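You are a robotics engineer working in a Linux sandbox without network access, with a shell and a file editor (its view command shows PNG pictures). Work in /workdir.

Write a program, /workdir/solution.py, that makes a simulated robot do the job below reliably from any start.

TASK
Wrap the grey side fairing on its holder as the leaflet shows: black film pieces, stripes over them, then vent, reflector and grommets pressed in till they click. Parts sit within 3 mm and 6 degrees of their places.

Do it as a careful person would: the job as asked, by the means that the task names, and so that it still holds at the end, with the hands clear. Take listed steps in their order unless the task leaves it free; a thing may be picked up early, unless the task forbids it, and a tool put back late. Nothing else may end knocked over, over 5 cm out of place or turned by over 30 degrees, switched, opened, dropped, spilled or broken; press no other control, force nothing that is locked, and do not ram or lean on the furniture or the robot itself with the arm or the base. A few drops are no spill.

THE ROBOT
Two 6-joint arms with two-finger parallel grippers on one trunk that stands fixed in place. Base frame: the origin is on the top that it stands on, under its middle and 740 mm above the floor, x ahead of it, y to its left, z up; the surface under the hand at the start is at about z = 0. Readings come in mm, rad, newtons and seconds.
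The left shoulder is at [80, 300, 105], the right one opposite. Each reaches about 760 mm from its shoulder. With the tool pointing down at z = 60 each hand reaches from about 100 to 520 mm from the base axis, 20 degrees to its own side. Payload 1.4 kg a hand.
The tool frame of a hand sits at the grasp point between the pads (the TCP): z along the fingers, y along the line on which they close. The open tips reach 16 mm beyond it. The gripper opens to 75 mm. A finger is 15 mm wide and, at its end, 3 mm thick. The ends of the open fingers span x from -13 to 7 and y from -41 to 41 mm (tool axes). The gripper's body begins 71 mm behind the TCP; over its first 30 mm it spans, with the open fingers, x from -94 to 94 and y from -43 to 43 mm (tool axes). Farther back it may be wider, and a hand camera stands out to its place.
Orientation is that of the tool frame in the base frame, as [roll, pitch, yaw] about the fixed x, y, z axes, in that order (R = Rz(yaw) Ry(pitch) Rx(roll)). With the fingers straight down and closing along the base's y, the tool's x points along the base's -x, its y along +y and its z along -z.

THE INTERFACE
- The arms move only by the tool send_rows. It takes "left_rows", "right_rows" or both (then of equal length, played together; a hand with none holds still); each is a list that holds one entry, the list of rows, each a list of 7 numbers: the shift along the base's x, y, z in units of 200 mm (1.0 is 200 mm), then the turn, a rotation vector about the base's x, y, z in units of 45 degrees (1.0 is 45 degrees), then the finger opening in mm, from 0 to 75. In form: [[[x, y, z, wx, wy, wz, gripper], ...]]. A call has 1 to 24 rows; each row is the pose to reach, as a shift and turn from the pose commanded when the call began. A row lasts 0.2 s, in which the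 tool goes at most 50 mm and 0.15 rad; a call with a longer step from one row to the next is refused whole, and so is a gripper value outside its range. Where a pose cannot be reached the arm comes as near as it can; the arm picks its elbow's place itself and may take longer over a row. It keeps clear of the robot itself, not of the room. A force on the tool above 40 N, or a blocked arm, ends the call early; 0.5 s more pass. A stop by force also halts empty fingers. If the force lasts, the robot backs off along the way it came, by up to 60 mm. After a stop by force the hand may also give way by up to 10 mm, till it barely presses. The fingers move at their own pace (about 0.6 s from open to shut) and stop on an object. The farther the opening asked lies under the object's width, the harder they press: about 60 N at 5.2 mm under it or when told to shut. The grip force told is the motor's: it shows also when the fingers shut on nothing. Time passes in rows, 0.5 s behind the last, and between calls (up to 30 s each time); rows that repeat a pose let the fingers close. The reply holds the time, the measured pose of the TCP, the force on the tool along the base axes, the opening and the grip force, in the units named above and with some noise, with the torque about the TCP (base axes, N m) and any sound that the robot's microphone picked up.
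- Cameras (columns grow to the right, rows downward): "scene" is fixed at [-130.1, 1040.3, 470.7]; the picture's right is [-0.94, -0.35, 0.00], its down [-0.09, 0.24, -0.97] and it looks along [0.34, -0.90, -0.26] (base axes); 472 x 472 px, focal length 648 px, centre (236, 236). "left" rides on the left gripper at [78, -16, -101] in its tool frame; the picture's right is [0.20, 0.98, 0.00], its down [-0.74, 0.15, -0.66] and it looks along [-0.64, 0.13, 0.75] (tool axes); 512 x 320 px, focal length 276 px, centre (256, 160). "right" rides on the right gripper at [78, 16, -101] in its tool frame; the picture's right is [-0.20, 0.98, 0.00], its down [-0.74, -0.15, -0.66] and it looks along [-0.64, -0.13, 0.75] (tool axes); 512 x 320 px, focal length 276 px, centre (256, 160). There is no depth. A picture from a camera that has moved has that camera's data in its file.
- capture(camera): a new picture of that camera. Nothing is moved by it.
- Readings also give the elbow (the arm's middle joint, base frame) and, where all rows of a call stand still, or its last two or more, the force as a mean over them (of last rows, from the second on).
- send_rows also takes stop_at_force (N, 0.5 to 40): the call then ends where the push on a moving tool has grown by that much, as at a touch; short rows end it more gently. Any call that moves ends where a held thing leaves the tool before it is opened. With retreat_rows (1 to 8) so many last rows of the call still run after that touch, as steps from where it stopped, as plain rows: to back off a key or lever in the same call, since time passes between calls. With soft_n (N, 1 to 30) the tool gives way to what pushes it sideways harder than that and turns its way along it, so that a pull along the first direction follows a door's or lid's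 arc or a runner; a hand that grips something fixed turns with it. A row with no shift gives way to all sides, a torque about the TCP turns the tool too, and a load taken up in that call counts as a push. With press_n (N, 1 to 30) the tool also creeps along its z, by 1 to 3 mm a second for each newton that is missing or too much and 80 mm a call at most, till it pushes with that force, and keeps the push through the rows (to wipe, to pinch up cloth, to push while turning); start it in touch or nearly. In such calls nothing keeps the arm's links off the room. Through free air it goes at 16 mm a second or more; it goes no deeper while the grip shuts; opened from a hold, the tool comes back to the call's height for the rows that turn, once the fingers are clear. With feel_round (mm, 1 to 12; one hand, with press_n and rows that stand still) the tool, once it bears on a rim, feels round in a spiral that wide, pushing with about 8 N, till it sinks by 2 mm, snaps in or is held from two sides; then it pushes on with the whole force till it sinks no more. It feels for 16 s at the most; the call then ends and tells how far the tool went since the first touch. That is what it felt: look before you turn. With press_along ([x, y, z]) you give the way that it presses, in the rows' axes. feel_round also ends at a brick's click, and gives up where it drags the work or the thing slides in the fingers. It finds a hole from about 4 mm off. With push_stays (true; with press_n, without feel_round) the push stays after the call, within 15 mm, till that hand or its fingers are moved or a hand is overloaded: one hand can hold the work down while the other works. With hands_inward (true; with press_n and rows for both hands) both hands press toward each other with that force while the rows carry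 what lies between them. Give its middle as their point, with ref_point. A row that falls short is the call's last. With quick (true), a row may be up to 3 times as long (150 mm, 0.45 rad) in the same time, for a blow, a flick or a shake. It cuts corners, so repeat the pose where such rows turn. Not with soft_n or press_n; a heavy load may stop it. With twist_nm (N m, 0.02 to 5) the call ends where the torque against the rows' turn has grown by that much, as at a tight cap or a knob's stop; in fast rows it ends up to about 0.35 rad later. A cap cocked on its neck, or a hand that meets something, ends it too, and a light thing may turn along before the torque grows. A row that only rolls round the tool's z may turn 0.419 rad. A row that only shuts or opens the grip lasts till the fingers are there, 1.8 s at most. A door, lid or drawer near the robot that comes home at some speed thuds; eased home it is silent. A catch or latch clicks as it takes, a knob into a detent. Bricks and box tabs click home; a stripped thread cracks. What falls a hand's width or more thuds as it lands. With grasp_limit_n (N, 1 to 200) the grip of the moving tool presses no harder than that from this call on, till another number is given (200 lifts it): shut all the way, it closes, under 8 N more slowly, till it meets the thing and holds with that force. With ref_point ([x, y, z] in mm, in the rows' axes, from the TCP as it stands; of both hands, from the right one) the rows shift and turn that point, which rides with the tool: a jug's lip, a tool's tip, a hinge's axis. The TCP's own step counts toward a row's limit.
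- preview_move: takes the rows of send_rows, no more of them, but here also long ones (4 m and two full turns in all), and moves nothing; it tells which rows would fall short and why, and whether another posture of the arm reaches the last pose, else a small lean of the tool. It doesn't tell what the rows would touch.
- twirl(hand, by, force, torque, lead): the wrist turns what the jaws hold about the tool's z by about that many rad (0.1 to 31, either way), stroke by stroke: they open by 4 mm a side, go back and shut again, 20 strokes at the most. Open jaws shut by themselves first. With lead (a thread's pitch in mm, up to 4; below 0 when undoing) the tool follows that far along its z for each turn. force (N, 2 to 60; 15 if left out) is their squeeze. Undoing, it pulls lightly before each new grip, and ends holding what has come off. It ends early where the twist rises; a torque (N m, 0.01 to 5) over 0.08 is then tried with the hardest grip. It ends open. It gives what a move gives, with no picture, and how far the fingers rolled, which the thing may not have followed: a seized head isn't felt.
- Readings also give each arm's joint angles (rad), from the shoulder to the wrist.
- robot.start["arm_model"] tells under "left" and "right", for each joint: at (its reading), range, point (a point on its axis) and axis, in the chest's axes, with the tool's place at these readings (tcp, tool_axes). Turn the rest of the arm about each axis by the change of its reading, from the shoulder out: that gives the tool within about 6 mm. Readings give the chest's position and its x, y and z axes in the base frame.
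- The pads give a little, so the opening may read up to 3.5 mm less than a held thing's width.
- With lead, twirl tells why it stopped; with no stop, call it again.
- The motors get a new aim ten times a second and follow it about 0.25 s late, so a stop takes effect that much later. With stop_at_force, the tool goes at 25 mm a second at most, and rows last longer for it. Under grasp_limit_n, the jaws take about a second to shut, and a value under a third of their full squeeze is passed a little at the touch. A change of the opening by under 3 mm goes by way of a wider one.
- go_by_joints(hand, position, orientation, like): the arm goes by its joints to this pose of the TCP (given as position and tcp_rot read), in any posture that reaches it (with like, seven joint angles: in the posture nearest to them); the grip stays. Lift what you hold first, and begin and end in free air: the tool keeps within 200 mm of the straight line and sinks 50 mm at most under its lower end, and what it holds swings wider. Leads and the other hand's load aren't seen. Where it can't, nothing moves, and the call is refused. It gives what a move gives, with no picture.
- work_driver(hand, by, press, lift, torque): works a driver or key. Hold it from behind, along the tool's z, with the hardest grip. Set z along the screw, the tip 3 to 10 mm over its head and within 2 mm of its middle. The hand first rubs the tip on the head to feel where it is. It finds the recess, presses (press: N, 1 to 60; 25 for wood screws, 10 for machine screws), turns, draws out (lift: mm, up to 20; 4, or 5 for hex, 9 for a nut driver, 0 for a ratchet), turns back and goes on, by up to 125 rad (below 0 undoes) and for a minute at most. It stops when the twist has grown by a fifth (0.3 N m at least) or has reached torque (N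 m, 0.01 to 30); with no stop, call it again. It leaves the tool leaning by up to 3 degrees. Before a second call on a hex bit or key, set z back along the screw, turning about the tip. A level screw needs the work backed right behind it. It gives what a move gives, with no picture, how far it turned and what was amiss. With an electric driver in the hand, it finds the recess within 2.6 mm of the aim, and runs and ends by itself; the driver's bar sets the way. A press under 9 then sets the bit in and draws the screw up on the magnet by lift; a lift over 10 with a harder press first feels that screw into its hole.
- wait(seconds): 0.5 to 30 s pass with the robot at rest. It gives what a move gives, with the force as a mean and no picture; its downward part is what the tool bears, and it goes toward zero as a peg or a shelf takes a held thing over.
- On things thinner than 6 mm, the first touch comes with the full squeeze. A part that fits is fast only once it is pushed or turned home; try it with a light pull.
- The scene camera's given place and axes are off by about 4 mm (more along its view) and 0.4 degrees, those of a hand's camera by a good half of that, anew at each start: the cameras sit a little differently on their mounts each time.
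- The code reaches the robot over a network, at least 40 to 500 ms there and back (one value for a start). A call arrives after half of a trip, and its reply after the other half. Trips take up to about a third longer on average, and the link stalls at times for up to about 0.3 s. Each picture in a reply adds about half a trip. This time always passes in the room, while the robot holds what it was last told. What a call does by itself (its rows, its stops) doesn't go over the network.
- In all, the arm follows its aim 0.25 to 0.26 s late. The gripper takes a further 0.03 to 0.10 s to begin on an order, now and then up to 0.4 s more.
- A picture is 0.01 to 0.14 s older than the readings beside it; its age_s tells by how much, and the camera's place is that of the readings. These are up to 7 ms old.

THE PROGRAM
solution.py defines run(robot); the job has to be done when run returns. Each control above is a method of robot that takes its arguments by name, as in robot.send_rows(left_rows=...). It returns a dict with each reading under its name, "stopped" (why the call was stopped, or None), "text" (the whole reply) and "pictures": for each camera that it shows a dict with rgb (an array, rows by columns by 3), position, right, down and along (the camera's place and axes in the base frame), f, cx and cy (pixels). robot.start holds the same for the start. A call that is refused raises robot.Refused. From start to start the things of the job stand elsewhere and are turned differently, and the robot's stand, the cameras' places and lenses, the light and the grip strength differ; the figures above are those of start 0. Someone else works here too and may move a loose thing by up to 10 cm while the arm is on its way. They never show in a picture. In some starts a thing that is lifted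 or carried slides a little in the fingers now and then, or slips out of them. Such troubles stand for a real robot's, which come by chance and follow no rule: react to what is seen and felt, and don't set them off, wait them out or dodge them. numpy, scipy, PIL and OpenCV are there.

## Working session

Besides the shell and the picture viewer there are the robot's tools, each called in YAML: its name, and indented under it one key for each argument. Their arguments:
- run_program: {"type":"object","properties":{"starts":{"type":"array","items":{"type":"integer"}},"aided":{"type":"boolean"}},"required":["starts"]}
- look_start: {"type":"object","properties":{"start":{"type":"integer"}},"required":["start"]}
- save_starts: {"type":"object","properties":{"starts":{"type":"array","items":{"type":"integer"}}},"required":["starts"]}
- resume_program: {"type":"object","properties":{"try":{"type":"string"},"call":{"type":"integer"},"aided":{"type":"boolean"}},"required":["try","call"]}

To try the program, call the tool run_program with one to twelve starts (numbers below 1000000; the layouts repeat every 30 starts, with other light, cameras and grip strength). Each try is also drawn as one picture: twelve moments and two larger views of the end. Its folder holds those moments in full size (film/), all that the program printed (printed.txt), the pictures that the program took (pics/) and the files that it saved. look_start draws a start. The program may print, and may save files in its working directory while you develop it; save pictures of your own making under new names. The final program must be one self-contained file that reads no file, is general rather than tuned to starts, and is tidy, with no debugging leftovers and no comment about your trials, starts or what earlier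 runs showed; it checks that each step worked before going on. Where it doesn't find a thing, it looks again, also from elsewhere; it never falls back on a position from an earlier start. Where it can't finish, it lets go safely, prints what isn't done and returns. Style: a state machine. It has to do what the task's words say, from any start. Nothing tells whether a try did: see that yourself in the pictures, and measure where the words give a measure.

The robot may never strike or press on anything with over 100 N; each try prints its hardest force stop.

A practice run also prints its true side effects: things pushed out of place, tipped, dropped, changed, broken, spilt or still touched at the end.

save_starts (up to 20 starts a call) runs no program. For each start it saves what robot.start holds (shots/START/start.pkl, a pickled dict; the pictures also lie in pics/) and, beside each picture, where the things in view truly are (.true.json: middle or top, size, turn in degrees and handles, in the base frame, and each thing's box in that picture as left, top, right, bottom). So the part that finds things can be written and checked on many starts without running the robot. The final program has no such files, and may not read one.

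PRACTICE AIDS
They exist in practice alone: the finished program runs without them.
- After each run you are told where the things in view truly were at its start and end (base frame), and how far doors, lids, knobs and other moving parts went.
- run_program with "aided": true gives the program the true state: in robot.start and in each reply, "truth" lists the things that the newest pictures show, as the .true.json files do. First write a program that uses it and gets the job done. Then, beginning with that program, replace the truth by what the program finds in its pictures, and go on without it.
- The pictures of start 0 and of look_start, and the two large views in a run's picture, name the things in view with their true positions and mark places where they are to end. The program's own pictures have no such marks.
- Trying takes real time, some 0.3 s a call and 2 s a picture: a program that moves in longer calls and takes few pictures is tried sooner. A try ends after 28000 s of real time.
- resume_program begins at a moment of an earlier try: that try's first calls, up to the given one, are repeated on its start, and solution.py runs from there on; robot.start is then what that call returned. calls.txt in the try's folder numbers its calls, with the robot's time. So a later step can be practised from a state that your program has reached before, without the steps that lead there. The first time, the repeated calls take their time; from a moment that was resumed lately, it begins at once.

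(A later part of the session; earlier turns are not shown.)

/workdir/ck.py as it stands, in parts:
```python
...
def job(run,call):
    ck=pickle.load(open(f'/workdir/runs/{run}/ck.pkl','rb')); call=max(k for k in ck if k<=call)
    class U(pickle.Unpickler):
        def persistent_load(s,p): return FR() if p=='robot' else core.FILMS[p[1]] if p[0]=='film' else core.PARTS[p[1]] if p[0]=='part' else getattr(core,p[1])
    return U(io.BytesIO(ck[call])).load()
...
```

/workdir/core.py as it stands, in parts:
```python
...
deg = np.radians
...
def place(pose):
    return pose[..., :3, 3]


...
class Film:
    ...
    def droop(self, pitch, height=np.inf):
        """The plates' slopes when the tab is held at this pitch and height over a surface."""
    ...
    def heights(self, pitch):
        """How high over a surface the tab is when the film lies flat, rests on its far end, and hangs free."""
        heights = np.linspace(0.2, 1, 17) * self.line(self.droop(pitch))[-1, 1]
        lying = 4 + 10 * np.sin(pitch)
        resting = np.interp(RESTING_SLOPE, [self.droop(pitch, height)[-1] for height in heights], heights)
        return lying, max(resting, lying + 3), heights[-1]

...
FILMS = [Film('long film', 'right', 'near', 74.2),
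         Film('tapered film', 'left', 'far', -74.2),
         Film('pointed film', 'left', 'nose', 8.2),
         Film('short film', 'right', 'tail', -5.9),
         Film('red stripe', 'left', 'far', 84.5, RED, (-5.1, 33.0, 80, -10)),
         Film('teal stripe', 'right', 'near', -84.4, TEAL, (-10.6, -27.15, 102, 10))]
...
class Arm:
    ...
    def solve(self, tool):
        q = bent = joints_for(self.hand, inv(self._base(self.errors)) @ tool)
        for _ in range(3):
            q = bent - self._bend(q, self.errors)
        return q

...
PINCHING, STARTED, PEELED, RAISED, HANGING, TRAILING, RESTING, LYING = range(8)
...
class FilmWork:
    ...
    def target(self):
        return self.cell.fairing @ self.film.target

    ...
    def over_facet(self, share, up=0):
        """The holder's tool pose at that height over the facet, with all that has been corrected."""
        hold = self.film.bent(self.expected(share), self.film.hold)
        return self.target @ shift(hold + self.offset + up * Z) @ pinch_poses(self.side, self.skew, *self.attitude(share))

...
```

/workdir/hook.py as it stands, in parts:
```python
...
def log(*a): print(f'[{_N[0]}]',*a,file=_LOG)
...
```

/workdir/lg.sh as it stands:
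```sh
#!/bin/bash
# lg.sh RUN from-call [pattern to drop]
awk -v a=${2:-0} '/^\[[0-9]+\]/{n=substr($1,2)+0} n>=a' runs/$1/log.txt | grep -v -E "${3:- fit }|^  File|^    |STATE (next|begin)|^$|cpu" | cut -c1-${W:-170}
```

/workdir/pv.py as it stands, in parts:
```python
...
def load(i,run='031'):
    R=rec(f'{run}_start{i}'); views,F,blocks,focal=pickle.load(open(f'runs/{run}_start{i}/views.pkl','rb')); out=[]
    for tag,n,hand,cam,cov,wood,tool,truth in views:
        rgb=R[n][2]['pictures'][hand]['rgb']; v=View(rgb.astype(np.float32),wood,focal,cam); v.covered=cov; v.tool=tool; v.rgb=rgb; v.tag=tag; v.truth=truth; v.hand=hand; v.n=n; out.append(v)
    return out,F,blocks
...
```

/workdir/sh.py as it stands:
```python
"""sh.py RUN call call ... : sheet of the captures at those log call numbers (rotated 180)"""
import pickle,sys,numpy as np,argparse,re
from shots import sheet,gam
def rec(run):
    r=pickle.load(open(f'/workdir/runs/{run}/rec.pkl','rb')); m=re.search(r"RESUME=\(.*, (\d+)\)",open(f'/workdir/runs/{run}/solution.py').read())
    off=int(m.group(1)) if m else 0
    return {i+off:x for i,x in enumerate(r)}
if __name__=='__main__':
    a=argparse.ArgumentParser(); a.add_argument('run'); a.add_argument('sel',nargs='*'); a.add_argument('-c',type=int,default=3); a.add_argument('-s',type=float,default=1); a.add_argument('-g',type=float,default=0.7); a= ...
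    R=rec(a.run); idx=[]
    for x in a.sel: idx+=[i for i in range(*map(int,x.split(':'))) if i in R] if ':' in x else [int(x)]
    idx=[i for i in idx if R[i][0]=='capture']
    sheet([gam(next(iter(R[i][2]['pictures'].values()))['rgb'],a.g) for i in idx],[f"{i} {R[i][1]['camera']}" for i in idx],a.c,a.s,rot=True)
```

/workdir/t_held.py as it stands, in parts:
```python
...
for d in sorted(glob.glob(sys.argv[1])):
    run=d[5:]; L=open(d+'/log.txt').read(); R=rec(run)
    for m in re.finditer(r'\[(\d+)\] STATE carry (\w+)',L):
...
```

```bash
cd /workdir && grep -E "plan |rock_loose|lags" runs/052_*/log.txt | sed 's/runs\/052_start//; s/\/log.txt//' | cut -c1-170
```

```text
0:[54] plan long film pitch [35. 35. 35. 35. 40. 55. 55. 50.] roll [0. 0. 0. 0. 0. 0. 0. 0.] skew 20 side 1 angle 70
0:[70] lags [0, 2, 1, 1, 1, 0]
0:[116] plan teal stripe pitch [45. 40. 35. 30. 45. 55. 35. 35.] roll [0. 0. 0. 0. 0. 0. 0. 0.] skew 15 side 1 angle 70
0:[133] lags [1, 2, 0, 1, 2, 1]
0:[175] plan short film pitch [35. 35. 40. 45. 60. 50. 55. 55.] roll [0. 0. 0. 0. 0. 0. 0. 0.] skew -5 side 1 angle 70
0:[187] rock_loose True lag 0.5
0:[195] lags [9, 2, 2, 1, 1, 1]
20:[51] plan long film pitch [35. 35. 35. 35. 35. 40. 45. 45.] roll [0. 0. 0. 0. 0. 0. 0. 0.] skew 20 side 1 angle 70
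20:[66] lags [2, 1, 2, 3, 2, 1]
20:[116] plan teal stripe pitch [40. 35. 35. 35. 35. 40. 45. 45.] roll [0. 0. 0. 0. 0. 0. 0. 0.] skew 10 side 1 angle 70
20:[131] lags [2, 2, 1, 2, 2, 3]
20:[173] plan short film pitch [35. 35. 40. 45. 60. 55. 60. 60.] roll [0. 0. 0. 0. 0. 0. 0. 0.] skew -5 side 1 angle 70
20:[184] rock_loose True lag 0.1
20:[192] lags [9, 0, 1, 0, 0, 0]
30:[52] plan tapered film pitch [55. 55. 45. 40. 35. 35. 35. 35.] roll [-1.  0.  0.  0.  0.  0.  0.  0.] skew -10 side 1 angle 70
30:[68] lags [1, 0, 1, 1, 1, 1]
39:[50] plan tapered film pitch [35. 25. 10. 10. 25. 30. 30. 30.] roll [-1. -1.  0. -1.  0.  0.  0.  0.] skew 40 side 1 angle 90
39:[65] lags [4, 1, 1, 0, 2, 2]
40:[50] plan tapered film pitch [35. 35. 35. 35. 35. 35. 35. 35.] roll [0. 0. 0. 0. 0. 0. 0. 0.] skew 15 side 1 angle 70
40:[66] lags [4, 1, 1, 2, 2, 2]
40:[122] plan red stripe pitch [35. 35. 35. 35. 35. 35. 35. 35.] roll [0. 0. 0. 0. 0. 0. 0. 0.] skew 5 side -1 angle 70
40:[137] lags [1, 1, 1, 1, 0, 0]
40:[170] plan pointed film pitch [35. 35. 35. 35. 35. 40. 50. 50.] roll [0. 0. 0. 0. 0. 0. 0. 0.] skew -15 side -1 angle 70
40:[187] lags [1, 1, 0, 1, 0, 1]
55:[50] plan tapered film pitch [35. 35. 35. 30. 35. 35. 30. 30.] roll [0. 0. 0. 0. 0. 0. 0. 0.] skew 20 side 1 angle 70
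55:[65] lags [1, 0, 1, 2, 1, 1]
55:[108] plan red stripe pitch [50. 40. 35. 35. 25. 25. 25. 25.] roll [-1.  0.  0.  0.  0.  0.  0.  0.] skew 5 side 1 angle 70
55:[125] lags [2, 2, 1, 1, 1, 0]
6:[50] plan long film pitch [35. 35. 35. 35. 35. 35. 35. 35.] roll [0. 0. 0. 0. 0. 0. 0. 0.] skew 0 side 1 angle 70
6:[67] lags [1, 1, 1, 0, 1, 0]
6:[114] plan teal stripe pitch [35. 35. 35. 35. 35. 35. 35. 35.] roll [0. 0. 0. 0. 0. 0. 0. 0.] skew 0 side 1 angle 70
6:[130] lags [2, 1, 0, 0, 1, 1]
6:[166] plan short film pitch [35. 35. 35. 35. 40. 50. 60. 60.] roll [0. 0. 0. 0. 0. 0. 0. 0.] skew -10 side 1 angle 70
6:[179] rock_loose True lag 0.9
6:[187] lags [8, 1, 1, 0, 0, 2]
61:[51] plan pointed film pitch [35. 35. 35. 35. 40. 45. 55. 55.] roll [0. 0. 0. 0. 0. 0. 0. 0.] skew 0 side -1 angle 70
61:[69] lags [2, 0, 1, 1, 1, 2]
61:[105] plan short film pitch [35. 35. 35. 35. 40. 45. 55. 55.] roll [0. 0. 0. 0. 0. 0. 0. 0.] skew -5 side 1 angle 70
61:[118] rock_loose True lag 2.6
61:[126] lags [9, 3, 2, 5, 3, 5]
61:[165] plan long film pitch [35. 35. 35. 35. 35. 35. 35. 35.] roll [0. 0. 0. 0. 0. 0. 0. 0.] skew 0 side 1 angle 70
61:[183] rock_loose False lag 5.7
61:[187] rock_loose True lag 2.5
61:[193] lags [4, 19, 6, 8, 2, 2, 2]
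67:[48] plan pointed film pitch [35. 35. 35. 35. 35. 40. 45. 45.] roll [0. 0. 0. 0. 0. 0. 0. 0.] skew 10 side 1 angle 70
67:[65] lags [0, 1, 1, 1, 2, 2]
67:[100] plan short film pitch [35. 35. 35. 35. 40. 40. 40. 40.] roll [0. 0. 0. 0. 0. 0. 0. 0.] skew -25 side 1 angle 70
67:[113] rock_loose True lag 0.8
67:[121] lags [9, 1, 1, 1, 1, 1]
67:[166] plan long film pitch [35. 35. 35. 35. 40. 50. 45. 45.] roll [0. 0. 0. 0. 0. 0. 0. 0.] skew 5 side 1 angle 70
67:[181] lags [1, 2, 1, 1, 1, 1]
73:[48] plan pointed film pitch [35. 35. 35. 35. 40. 50. 60. 60.] roll [0. 0. 0. 0. 0. 0. 0. 0.] skew 15 side -1 angle 70
73:[65] lags [1, 1, 3, 1, 2, 0]
73:[101] plan short film pitch [35. 35. 35. 35. 40. 55. 65. 65.] roll [0. 0. 0. 0. 0. 0. 0. 0.] skew -5 side 1 angle 70
73:[114] rock_loose True lag 0.7
73:[121] lags [5, 19, 2, 1, 1, 1]
73:[158] plan long film pitch [35. 35. 35. 35. 35. 35. 35. 35.] roll [0. 0. 0. 0. 0. 0. 0. 0.] skew 5 side 1 angle 70
73:[172] rock_loose True lag 1.5
73:[175] rock_loose True lag 0.7
73:[184] rock_loose False lag 8.9
73:[189] lags [5, 20, 7, 8, 9, 5, 0]
74:[51] plan pointed film pitch [35. 35. 35. 35. 40. 45. 55. 55.] roll [0. 0. 0. 0. 0. 0. 0. 0.] skew 0 side -1 angle 70
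74:[68] lags [1, 1, 0, 1, 0, 1]
74:[103] plan short film pitch [35. 35. 35. 35. 40. 50. 60. 60.] roll [0. 0. 0. 0. 0. 0. 0. 0.] skew -15 side 1 angle 70
74:[114] rock_loose True lag 0.3
74:[122] lags [6, 0, 1, 1, 1, 1]
74:[161] plan long film pitch [35. 35. 35. 35. 35. 35. 35. 35.] roll [0. 0. 0. 0. 0. 0. 0. 0.] skew 0 side 1 angle 70
74:[174] rock_loose True lag 0.5
74:[181] lags [5, 19, 1, 2, 2, 0]
9:[50] plan long film pitch [35. 35. 35. 35. 35. 35. 35. 35.] roll [0. 0. 0. 0. 0. 0. 0. 0.] skew 20 side 1 angle 70
9:[66] lags [2, 3, 0, 2, 1, 1]
9:[116] plan teal stripe pitch [35. 35. 35. 35. 35. 35. 35. 35.] roll [0. 0. 0. 0. 0. 0. 0. 0.] skew 0 side 1 angle 70
9:[133] lags [0, 1, 1, 1, 1, 1]
9:[167] plan short film pitch [35. 35. 35. 35. 40. 45. 45. 50.] roll [0. 0. 0. 0. 0. 0. 0. 0.] skew -20 side -1 angle 70
9:[179] rock_loose True lag 0.4
9:[187] lags [9, 3, 1, 1, 1, 2]
```

```bash
cd /workdir && grep -E "FINAL" runs/052_*/log.txt | sed 's/runs\/052_start//; s/\/log.txt//' | cut -c1-150 | sort -k3,3; W=130 ./lg.sh 052_start67 185 "fit " | head -50
```

```text
0:[115] FINAL long film x y deg [-1.76  1.46  0.32] corner 2.6 col [ 0.1  0.2  0.2 -0.   0.   0.1  0.   0.   0.1]
20:[115] FINAL long film x y deg [-0.32  0.58 -0.79] corner 2.4 col [ 0.1  0.2  0.2 -0.   0.   0.1  0.   0.   0.1]
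61:[257] FINAL long film x y deg [0.36 0.88 0.74] corner 2.0 col [ 0.1  0.2  0.2 -0.   0.   0.1  0.   0.   0.1]
67:[231] FINAL long film x y deg [-3.54  1.69 -0.14] corner 4.6 col [0.1 0.1 0.2 0.1 0.1 0.1 0.  0.1 0.1]
6:[113] FINAL long film x y deg [-1.1   0.7  -0.47] corner 2.2 col [ 0.1  0.1  0.2 -0.   0.   0.1  0.   0.   0.1]
74:[223] FINAL long film x y deg [-1.65 -0.24  0.13] corner 3.0 col [0.1 0.2 0.2 0.1 0.1 0.2 0.  0.1 0.1]
9:[115] FINAL long film x y deg [-1.42 -0.67 -0.87] corner 2.6 col [0.1 0.1 0.2 0.1 0.1 0.1 0.  0.1 0.1]
40:[221] FINAL pointed film x y deg [-0.74 -0.48  1.84] corner 2.1 col [0.1 0.2 0.3 0.  0.  0.1 0.  0.  0. ]
61:[105] FINAL pointed film x y deg [-2.26  0.07  1.29] corner 3.2 col [ 0.1  0.2  0.3 -0.1 -0.   0.  -0.   0.   0. ]
67:[100] FINAL pointed film x y deg [0.25 0.3  0.38] corner 1.5 col [ 0.3  0.3  0.4  0.   0.   0.  -0.   0.   0. ]
73:[101] FINAL pointed film x y deg [ 0.09 -1.26  0.32] corner 2.2 col [ 0.1  0.2  0.2 -0.   0.   0.1 -0.   0.   0.1]
74:[103] FINAL pointed film x y deg [-0.92  0.28  0.24] corner 1.5 col [0.1 0.2 0.3 0.  0.  0.1 0.  0.  0. ]
40:[169] FINAL red stripe x y deg [ 0.03  0.45 -0.56] corner 1.1 col [0.5 0.5 0.6 1.1 1.2 1.2 1.1 1.2 1.2]
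0:[234] FINAL short film x y deg [-1.25 -0.44 -1.04] corner 2.0 col [0.2 0.2 0.2 0.  0.  0.1 0.  0.  0.1]
20:[228] FINAL short film x y deg [-1.78  0.46 -1.32] corner 3.0 col [ 0.1  0.2  0.2 -0.  -0.   0.  -0.   0.   0. ]
61:[164] FINAL short film x y deg [ 0.57  0.36 -0.05] corner 0.8 col [0.1 0.1 0.2 0.  0.1 0.1 0.  0.  0.1]
67:[165] FINAL short film x y deg [-0.97  0.85  0.29] corner 1.8 col [0.2 0.2 0.3 0.  0.1 0.1 0.  0.  0.1]
6:[226] FINAL short film x y deg [-1.5   0.78  0.16] corner 1.9 col [ 0.1  0.1  0.2 -0.   0.   0.1 -0.   0.   0.1]
73:[157] FINAL short film x y deg [-1.07  0.74  1.25] corner 2.1 col [ 0.1  0.1  0.2 -0.  -0.   0.  -0.   0.   0. ]
74:[160] FINAL short film x y deg [-1.21  0.05 -0.34] corner 2.1 col [0.1 0.1 0.2 0.  0.1 0.2 0.  0.  0.1]
9:[223] FINAL short film x y deg [ 0.21  0.74 -0.12] corner 1.8 col [0.1 0.1 0.2 0.  0.1 0.1 0.  0.  0. ]
40:[121] FINAL tapered film x y deg [ 0.01 -1.53 -0.05] corner 1.6 col [ 0.1  0.3  0.4  0.   0.   0.  -0.   0.   0. ]
55:[107] FINAL tapered film x y deg [-2.14  1.02  0.86] corner 3.1 col [ 0.2  0.3  0.3 -0.   0.   0.  -0.   0.   0. ]
0:[174] FINAL teal stripe x y deg [0.19 0.4  0.05] corner 1.0 col [ 1.   1.1  1.1 -1.4 -1.4 -1.2 -1.3 -1.3 -1.1]
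20:[172] FINAL teal stripe x y deg [ 0.77 -0.1  -0.39] corner 1.4 col [ 0.9  1.   1.  -1.4 -1.4 -1.3 -1.3 -1.3 -1.2]
6:[165] FINAL teal stripe x y deg [-1.22 -0.97 -0.41] corner 1.8 col [ 0.8  0.9  0.9 -1.4 -1.4 -1.4 -1.3 -1.3 -1.2]
9:[166] FINAL teal stripe x y deg [ 1.22 -1.09  0.24] corner 2.1 col [ 0.9  0.9  0.9 -1.4 -1.4 -1.4 -1.3 -1.3 -1.3]
[187] meas S0.35 r0 tip  -6.0  -2.6 tab  -5.0  -0.9   1.0 hd -0.8 sl 30 off [0. 0. 0.] skew 5 F
[189] meas S0.35 r1 tip   2.1  -0.5 tab   1.1   0.8  -0.2 hd -0.0 sl 28 off [ 6.   1.4 -0.5] skew 5 F
[191] meas S0.00 r2 tip   1.5  -2.0 tab  -0.5   0.5  -0.6 hd -0.8 sl 14 off [ 3.9  1.9 -0.4] skew 5 F
[193] meas S0.00 r3 tip  -0.0  -0.3 tab  -1.5   1.6  -0.6 hd -0.4 sl 13 off [ 3.   2.3 -0.1] skew 5 F
[195] meas S-0.26 r0 tip  -4.5   0.8 tab  -4.7   2.0  -1.2 hd -0.4 sl  0 off [ 3.   2.3 -0.1] skew 5 F
[197] meas S-0.52 r0 tip  -4.3   0.9 tab  -4.0   1.2  -1.5 hd -0.3 sl -1 off [3.1 0.7 0.5] skew 5 F
[199] meas S-0.78 r0 tip  -4.1   1.0 tab  -3.8   0.9  -3.1 hd -0.2 sl -1 off [ 3.  -0.2  1.3] skew 5 F
[201] meas S-1.00 r0 tip  -3.9   1.2 tab  -3.8   1.3  -0.8 hd -0.1 sl -1 off [ 2.8 -0.9  2.8] skew 5 F
[203] meas S-1.00 r1 tip  -3.9   1.3 tab  -3.8   1.1  -0.9 hd  0.0 sl -1 off [ 2.8 -1.9  3.2] skew 5 F
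[203] STATE pin long film t 424.6
[209] dab left 5 off [ 4.81  0.22 -2.58] lean 15 force [-3.   3.5  4.3]
[212] let_go lag [-0.15  0.17 -0.07] helper [ 18.45   6.07 -25.83]
[214] STATE smooth long film t 446.0
[227] dab left 25 off [ 3.83 -0.35 -3.76] lean 30 force [-1.7 -1.8  6.7]
[228] STATE check long film t 502.3
[231] FINAL long film x y deg [-3.54  1.69 -0.14] corner 4.6 col [0.1 0.1 0.2 0.1 0.1 0.1 0.  0.1 0.1]
[231] STATE finish  t 506.3
```

```bash
cd /workdir && cat ck.py && cat > t_low.py <<'E'
from ck import *
from core import *
import glob,re,sys
np.set_printoptions(precision=1,suppress=True,linewidth=200)
for d in sorted(glob.glob(sys.argv[1])):
    run=d[5:]; L=open(d+'/log.txt').read()
    ms=[(int(m.group(1)),float(m.group(2)),np.array(m.group(3).split(),float),np.array(m.group(4).split(),float),m.group(5)) for m in re.finditer(r'\[(\d+)\] meas S(\S+) r\d+ tip (.*?) tab (.*?) hd.* sl +(\S+)',L)]
    ck=pickle.load(open(d+'/ck.pkl','rb'))
    for k,(a,b) in enumerate(zip(ms,ms[1:])):
        if a[1]==0 and b[1]<0:
            try: J0=job(run,a[0]); J1=job(run,b[0]); 
            except KeyError: continue
            w0,w1=J0.work,J1.work
            T=w0.target[:3,:3]
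            e0=(place(w0.holder.tool)-place(w0.over_facet(0)))@T
            e1=(place(w1.holder.tool)-place(w0.over_facet(b[1])))@T
            _, resting, hanging = w0.film.heights(w0.pitches[RESTING])
            above = w0.over_facet(min(7 / (hanging - resting), 0.7))
            qa,q0,q1=w0.holder.solve(np.array([above,w0.over_facet(0),w0.over_facet(b[1])]))
            print(run[4:],w0.name[:5],'S',b[1],'dtip',b[2]-a[2],'dtab',b[3]-a[3],'read',e1-e0,'sl',a[4],b[4],'dq before',np.degrees(q0-qa),'after',np.degrees(q1-q0),np.degrees(w0.pitches[-3:]).round())
E
python3 t_low.py 'runs/052_*'
```

```text
"""load(RUN) -> (namespace, {call: job loader}, rec)"""
import pickle,io,runpy,os,sys,numpy as np,core
from sh import rec
class FR:
    class Refused(Exception): pass
def job(run,call):
    ck=pickle.load(open(f'/workdir/runs/{run}/ck.pkl','rb')); call=max(k for k in ck if k<=call)
    class U(pickle.Unpickler):
        def persistent_load(s,p): return FR() if p=='robot' else core.FILMS[p[1]] if p[0]=='film' else core.PARTS[p[1]] if p[0]=='part' else getattr(core,p[1])
    return U(io.BytesIO(ck[call])).load()
def view(J,R,call):
    """the view of that capture, with the arms as they stood"""
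    for a in J.cell.arms.values():
        a.take_in(R[max(k for k in R if k<call and R[k][0]!='capture')][2])
    h=R[call][1]['camera']; pic=R[call][2]['pictures'][h]
    v=J.cell.arms[h].view_of(pic); v.rgb=pic['rgb']; return v
start0 long  S -0.25 dtip [-2.6  2.1] dtab [-1.   1.2 -1.9] read [ 0.8  0.9 -0. ] sl 16 0 dq before [-2.1  0.8  1.  -0.4  0.1 -2.5] after [-5.   3.1  3.  -2.5 -0.6 -6.5] [55. 55. 50.]
start0 teal  S -0.93 dtip [-1.1 -0.6] dtab [-1.2 -0.8 -0.6] read [ 0.3 -0.2 -0.1] sl 13 0 dq before [ -4.6   7.6  -0.6   2.8  -4.7 -12.1] after [-1.   4.4  0.7 -4.1  0.3 -1.4] [55. 35. 35.]
start0 short S -1.0 dtip [-0.8 -0.6] dtab [-0.6 -0.8  0.3] read [-1.  -0.8  0.4] sl 11 -0 dq before [ 0.7 -1.5  1.  -2.9  2.2  2.5] after [-0.   1.   1.1 -2.1  0.  -0. ] [50. 55. 55.]
start20 long  S -0.26 dtip [-1.4 -1.3] dtab [-0.9 -0.7 -0.3] read [-0.3 -0.9 -0.5] sl 12 0 dq before [-1.1  0.5  0.5 -0.1  1.3 -0.9] after [-4.   3.   2.6 -1.9  0.1 -5.5] [40. 45. 45.]
start20 teal  S -0.83 dtip [ 0.2 -0.8] dtab [ 0.1 -2.7 -0.5] read [-1.1 -0.6  2.4] sl 12 0 dq before [-0.2  0.4  0.3 -0.5  1.7  0. ] after [-1.8  4.1  2.  -4.3 -0.3 -2.5] [40. 45. 45.]
start20 short S -1.0 dtip [0.  0.2] dtab [0.2 0.1 0.3] read [-0.3 -0.3  0.1] sl 11 -1 dq before [ 0.9 -0.9  0.7 -2.1  2.7  1.9] after [-0.   1.1  1.3 -2.3  0.  -0. ] [55. 60. 60.]
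start30 taper S -0.3 dtip [-1.9  2. ] dtab [-1.5  1.7 -0.9] read [-0.4  0.3 -0.2] sl 14 -0 dq before [ 0.4 -0.9  2.8 -1.3  0.2  0.7] after [ 0.5 -1.4  7.1 -4.8  0.2  0.9] [35. 35. 35.]
start39 taper S -0.31 dtip [ 0.1 -0.3] dtab [ 1.1 -0.3 -0.1] read [ 1.3 -0.4  0.7] sl 13 0 dq before [ 1.2 -0.6  1.9 -0.9  0.9  0.9] after [ 2.  -0.7  5.5 -4.   1.5  1.5] [30. 30. 30.]
start40 taper S -0.3 dtip [-0.7 -1.5] dtab [ 0.3 -0.5  1.1] read [-0.  -0.9  0.6] sl 11 0 dq before [ 0.6 -0.8  2.4 -1.3  0.4  0.5] after [ 0.8 -1.2  6.3 -4.6  0.5  0.7] [35. 35. 35.]
start40 red s S -1.0 dtip [-0.2  0.4] dtab [-0.3  1.4 -0.6] read [ 1.4 -0.9  1.6] sl 13 0 dq before [ 0.4 -0.2  1.9 -1.2  0.2  0.6] after [-0.   0.4  2.6 -2.9 -0.  -0. ] [35. 35. 35.]
start40 point S -1.0 dtip [ 0.5 -0.4] dtab [ 0.6 -0.2  1.5] read [-0.6  1.1  1. ] sl 8 -0 dq before [-0.8  0.2 -1.6  2.5 -4.5 -0.8] after [-0.   1.1  1.2 -2.4 -0.  -0.1] [40. 50. 50.]
start55 taper S -0.31 dtip [-1.4 -0.3] dtab [-0.5  0.8  0.3] read [ 0.8 -0.1  1.7] sl 12 -0 dq before [ 1.  -1.   3.6 -3.6  1.1 -0.5] after [ 1.1 -0.7  5.8 -4.5  0.8  0.9] [35. 30. 30.]
start6 long  S -0.27 dtip [-1.6  0.6] dtab [-1.3  0.9 -0.8] read [-0.6  0.5  0.2] sl 11 0 dq before [-1.8  0.5  1.  -0.3 -1.3 -1.8] after [-3.8  2.8  2.7 -2.8 -2.5 -3.9] [35. 35. 35.]
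start6 teal  S -0.93 dtip [-0.9 -0.7] dtab [-1.1 -1.2 -0.8] read [-1.4 -0.6 -0.5] sl 13 0 dq before [-1.2  1.1  0.6 -0.8 -0.7 -1.3] after [-1.6  4.5  1.3 -4.6 -1.  -1.8] [35. 35. 35.]
start6 short S -1.0 dtip [-0.3 -0.1] dtab [ 0.  -0.2  0.5] read [-0.4 -0.5 -0.1] sl 11 -1 dq before [ 2.2 -0.7 -1.5  2.5  6.3  0.5] after [-0.   1.1  1.3 -2.3 -0.  -0. ] [50. 60. 60.]
start61 point S -1.0 dtip [-0.1  0.6] dtab [0.1 0.4 1.9] read [-0.4  0.6  1.4] sl 8 -0 dq before [-1.3 -1.1  0.1 -1.3 -4.4 -2.7] after [-0.   1.2  1.6 -2.8  0.  -0. ] [45. 55. 55.]
start61 short S -1.0 dtip [-0.1  0.3] dtab [-0.1  0.2 -0.3] read [-0.2 -0.  -0. ] sl 10 -0 dq before [ 1.6 -0.1 -3.6  7.8  5.7 -2.4] after [ 0.   1.1  1.  -2.1  0.   0. ] [45. 55. 55.]
start61 long  S -0.27 dtip [-0.9  0.6] dtab [-0.1  0.2 -0.2] read [0.1 0.6 0.4] sl 13 0 dq before [-1.3 -0.1  1.7 -1.2 -1.1 -0.8] after [-3.1  1.4  4.  -4.6 -2.6 -1.9] [35. 35. 35.]
start67 point S -1.0 dtip [0.4 0. ] dtab [ 0.3 -0.5  0.4] read [-0.2 -0.2 -1.2] sl 10 -0 dq before [-0.1  0.1 -0.9  3.3 -0.9  1.2] after [-0.1  1.9  0.8 -2.7 -0.  -0. ] [40. 45. 45.]
start67 short S -1.0 dtip [-0.6  0.3] dtab [-0.3  0.5  0.4] read [ 0.1  0.  -0.1] sl 10 1 dq before [-0.5  1.7 -0.3 -0.6  0.3 -0.9] after [ 0.   0.9  0.6 -1.5 -0.   0.1] [40. 40. 40.]
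start67 long  S -0.26 dtip [-4.5  1.1] dtab [-3.2  0.4 -0.6] read [-1.6  0.4  0.7] sl 13 0 dq before [-2.3  2.7  0.1  0.5 -0.8 -4. ] after [-2.5  4.1  1.2 -2.9  0.5 -3.4] [50. 45. 45.]
start73 point S -1.0 dtip [ 0.1 -1. ] dtab [-0.1 -0.9 -0.3] read [-1.7  0.  -0.3] sl 9 -1 dq before [-1.7  0.  -1.2  2.2 -4.7  0.7] after [-0.   1.5  1.9 -3.3 -0.  -0. ] [50. 60. 60.]
start73 short S -1.0 dtip [0.8 0.5] dtab [0.9 0.4 0.1] read [ 0.3  0.4 -0.1] sl 12 -1 dq before [ 2.2  0.6 -2.4  3.7  5.8  0.1] after [-0.   0.9  1.5 -2.4 -0.  -0. ] [55. 65. 65.]
start74 point S -1.0 dtip [0.2 0.1] dtab [0.4 0.1 1.8] read [-0.2  0.1  0.2] sl 11 0 dq before [-1.2  0.1 -1.4  2.2 -4.6 -0.4] after [-0.   1.3  1.5 -2.8 -0.  -0.1] [45. 55. 55.]
start74 short S -1.0 dtip [-0.1 -0.3] dtab [ 0.  -0.3  0.3] read [-0.4 -0.7  0.5] sl 8 -1 dq before [ 2.5 -0.5 -2.   3.5  6.4 -0.3] after [-0.   1.1  1.4 -2.5 -0.  -0. ] [50. 60. 60.]
start74 long  S -0.27 dtip [-0.9  0.5] dtab [-0.7  0.4 -0.5] read [-0.2 -0.1  0.1] sl 12 0 dq before [-1.9  0.3  1.1 -0.3 -1.3 -1.8] after [-4.   2.3  3.1 -2.7 -2.7 -4. ] [35. 35. 35.]
start9 long  S -0.27 dtip [-2.2 -1.3] dtab [-1.6 -0.5  0.2] read [0.3 0.2 0.4] sl 10 0 dq before [-1.1 -0.   1.4 -0.5 -0.6 -1.3] after [-2.6  1.2  3.3 -2.5 -1.4 -3. ] [35. 35. 35.]
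start9 teal  S -0.93 dtip [ 0.1 -1. ] dtab [-0.1 -1.5 -0.9] read [-0.3 -0.5 -0.3] sl 13 0 dq before [-1.   0.6  1.  -1.3 -0.8 -0.7] after [-1.6  3.7  1.8 -4.8 -1.3 -1.3] [35. 35. 35.]
start9 short S -1.0 dtip [1.1 1.2] dtab [1.1 0.9 0.6] read [1.9 1.5 0.7] sl 10 0 dq before [-0.8  2.1  1.4 -3.3 -0.7 -0.4] after [ 1.8 -0.8 -2.8  7.8  3.4 -2.2] [45. 45. 50.]
```

```bash
cd /workdir && python3 - <<'E'
from core import *
np.set_printoptions(precision=1,suppress=True,linewidth=200)
for f in FILMS:
    p=deg(35); lo,r,h=f.heights(p); print(f.name,'%.0f %.0f %.0f'%(lo,r,h),[(int(r-d),int(np.degrees(f.droop(p,r-d)[-1]))) for d in (0,3,6,9,12,15,18,22) if r-d>lo-2])
E
```

```text
long film 10 91 144 [(91, 10), (88, 8), (85, 6), (82, 3), (79, 1), (76, 0), (73, 0), (69, 0)]
tapered film 10 83 135 [(83, 10), (80, 8), (77, 5), (74, 3), (71, 1), (68, 0), (65, 0), (61, 0)]
pointed film 10 19 45 [(19, 10), (16, 6), (13, 3), (10, 0)]
short film 10 16 32 [(15, 10), (12, 5), (9, 1)]
red stripe 10 22 48 [(22, 10), (19, 6), (16, 3), (13, 0), (10, 0)]
teal stripe 10 33 73 [(33, 10), (30, 7), (27, 4), (24, 1), (21, 0), (18, 0), (15, 0), (11, 0)]
```

```bash
cd /workdir && for d in runs/052_*; do awk '/meas S0.00/{a=$0} /meas S-1/{b=$0} /FINAL/{split(a,A," "); split(b,B," "); print $3, "rest tip",A[6],A[7],"hd",A[13],"| low tip",B[6],B[7],"hd",B[13],"| final",$8,$9,$10,$11}' $d/log.txt; done | sort; ls runs/052_start67; tail -5 runs/052_start67/printed.txt
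```

```text
long rest tip -0.0 -0.3 hd -0.4 | low tip -3.9 1.3 hd 0.0 | final [-3.54 1.69 -0.14] corner
long rest tip -0.1 -0.0 hd -0.4 | low tip -2.4 -0.4 hd -0.1 | final [-1.65 -0.24 0.13] corner
long rest tip -0.4 -1.0 hd -0.6 | low tip -1.7 -0.1 hd -0.5 | final [-1.1 0.7 -0.47] corner
long rest tip 0.2 -0.1 hd -0.1 | low tip -0.8 -0.9 hd -0.7 | final [-0.32 0.58 -0.79] corner
long rest tip 0.5 -0.2 hd -0.0 | low tip -1.7 1.9 hd 0.6 | final [-1.76 1.46 0.32] corner
long rest tip 0.5 1.1 hd 0.6 | low tip 0.1 1.9 hd 0.7 | final [0.36 0.88 0.74] corner
long rest tip 0.7 0.7 hd 0.2 | low tip -1.9 -2.2 hd -1.1 | final [-1.42 -0.67 -0.87] corner
pointed rest tip -0.0 0.2 hd 0.5 | low tip 0.1 -0.8 hd -0.0 | final [ 0.09 -1.26 0.32]
pointed rest tip -0.3 0.3 hd 0.0 | low tip -0.1 0.4 hd -0.1 | final [-0.92 0.28 0.24] corner
pointed rest tip -0.4 -0.1 hd -0.4 | low tip -0.5 0.5 hd -0.8 | final [-2.26 0.07 1.29] corner
pointed rest tip -0.4 0.6 hd 1.0 | low tip 0.1 0.2 hd 0.8 | final [-0.74 -0.48 1.84] corner
pointed rest tip -0.5 0.2 hd -0.1 | low tip -0.1 0.2 hd 0.5 | final [0.25 0.3 0.38] corner
red rest tip 0.5 -0.3 hd 0.1 | low tip 0.3 0.1 hd -0.7 | final [ 0.03 0.45 -0.56]
short rest tip -0.1 0.1 hd -0.2 | low tip -0.1 0.3 hd -0.5 | final [-1.78 0.46 -1.32] corner
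short rest tip -0.3 -0.5 hd -0.6 | low tip -1.1 -1.1 hd -0.6 | final [-1.25 -0.44 -1.04] corner
short rest tip -0.5 -0.7 hd -0.7 | low tip 0.6 0.5 hd -0.3 | final [ 0.21 0.74 -0.12]
short rest tip -0.8 0.0 hd 0.3 | low tip -0.0 0.5 hd 0.2 | final [-1.07 0.74 1.25] corner
short rest tip 0.2 0.2 hd 0.0 | low tip -0.4 0.5 hd -0.1 | final [-0.97 0.85 0.29] corner
short rest tip 0.3 0.3 hd -0.3 | low tip -0.0 0.2 hd -0.3 | final [-1.5 0.78 0.16] corner
short rest tip 0.4 0.2 hd -0.0 | low tip 0.3 -0.1 hd 0.3 | final [-1.21 0.05 -0.34] corner
short rest tip 0.8 -0.1 hd -0.2 | low tip 0.7 0.2 hd -0.2 | final [ 0.57 0.36 -0.05]
tapered rest tip -0.4 1.0 hd 0.7 | low tip -2.4 1.6 hd 0.5 | final [-2.14 1.02 0.86] corner
tapered rest tip 0.4 -0.4 hd -0.5 | low tip -0.6 -1.7 hd -0.1 | final [ 0.01 -1.53 -0.05]
teal rest tip -0.1 -0.7 hd -0.3 | low tip -1.1 -1.0 hd 0.0 | final [-1.22 -0.97 -0.41] corner
teal rest tip 0.0 0.7 hd -0.1 | low tip -1.2 0.2 hd 0.1 | final [0.19 0.4 0.05] corner
teal rest tip 0.4 -0.0 hd 0.2 | low tip 1.0 -0.8 hd 0.3 | final [ 1.22 -1.09 0.24]
teal rest tip 0.9 -0.4 hd -0.8 | low tip 0.9 -0.8 hd -0.4 | final [ 0.77 -0.1 -0.39]
calls.txt
ck.pkl
film
film.png
log.txt
pics
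printed.txt
rec.pkl
solution.py
```

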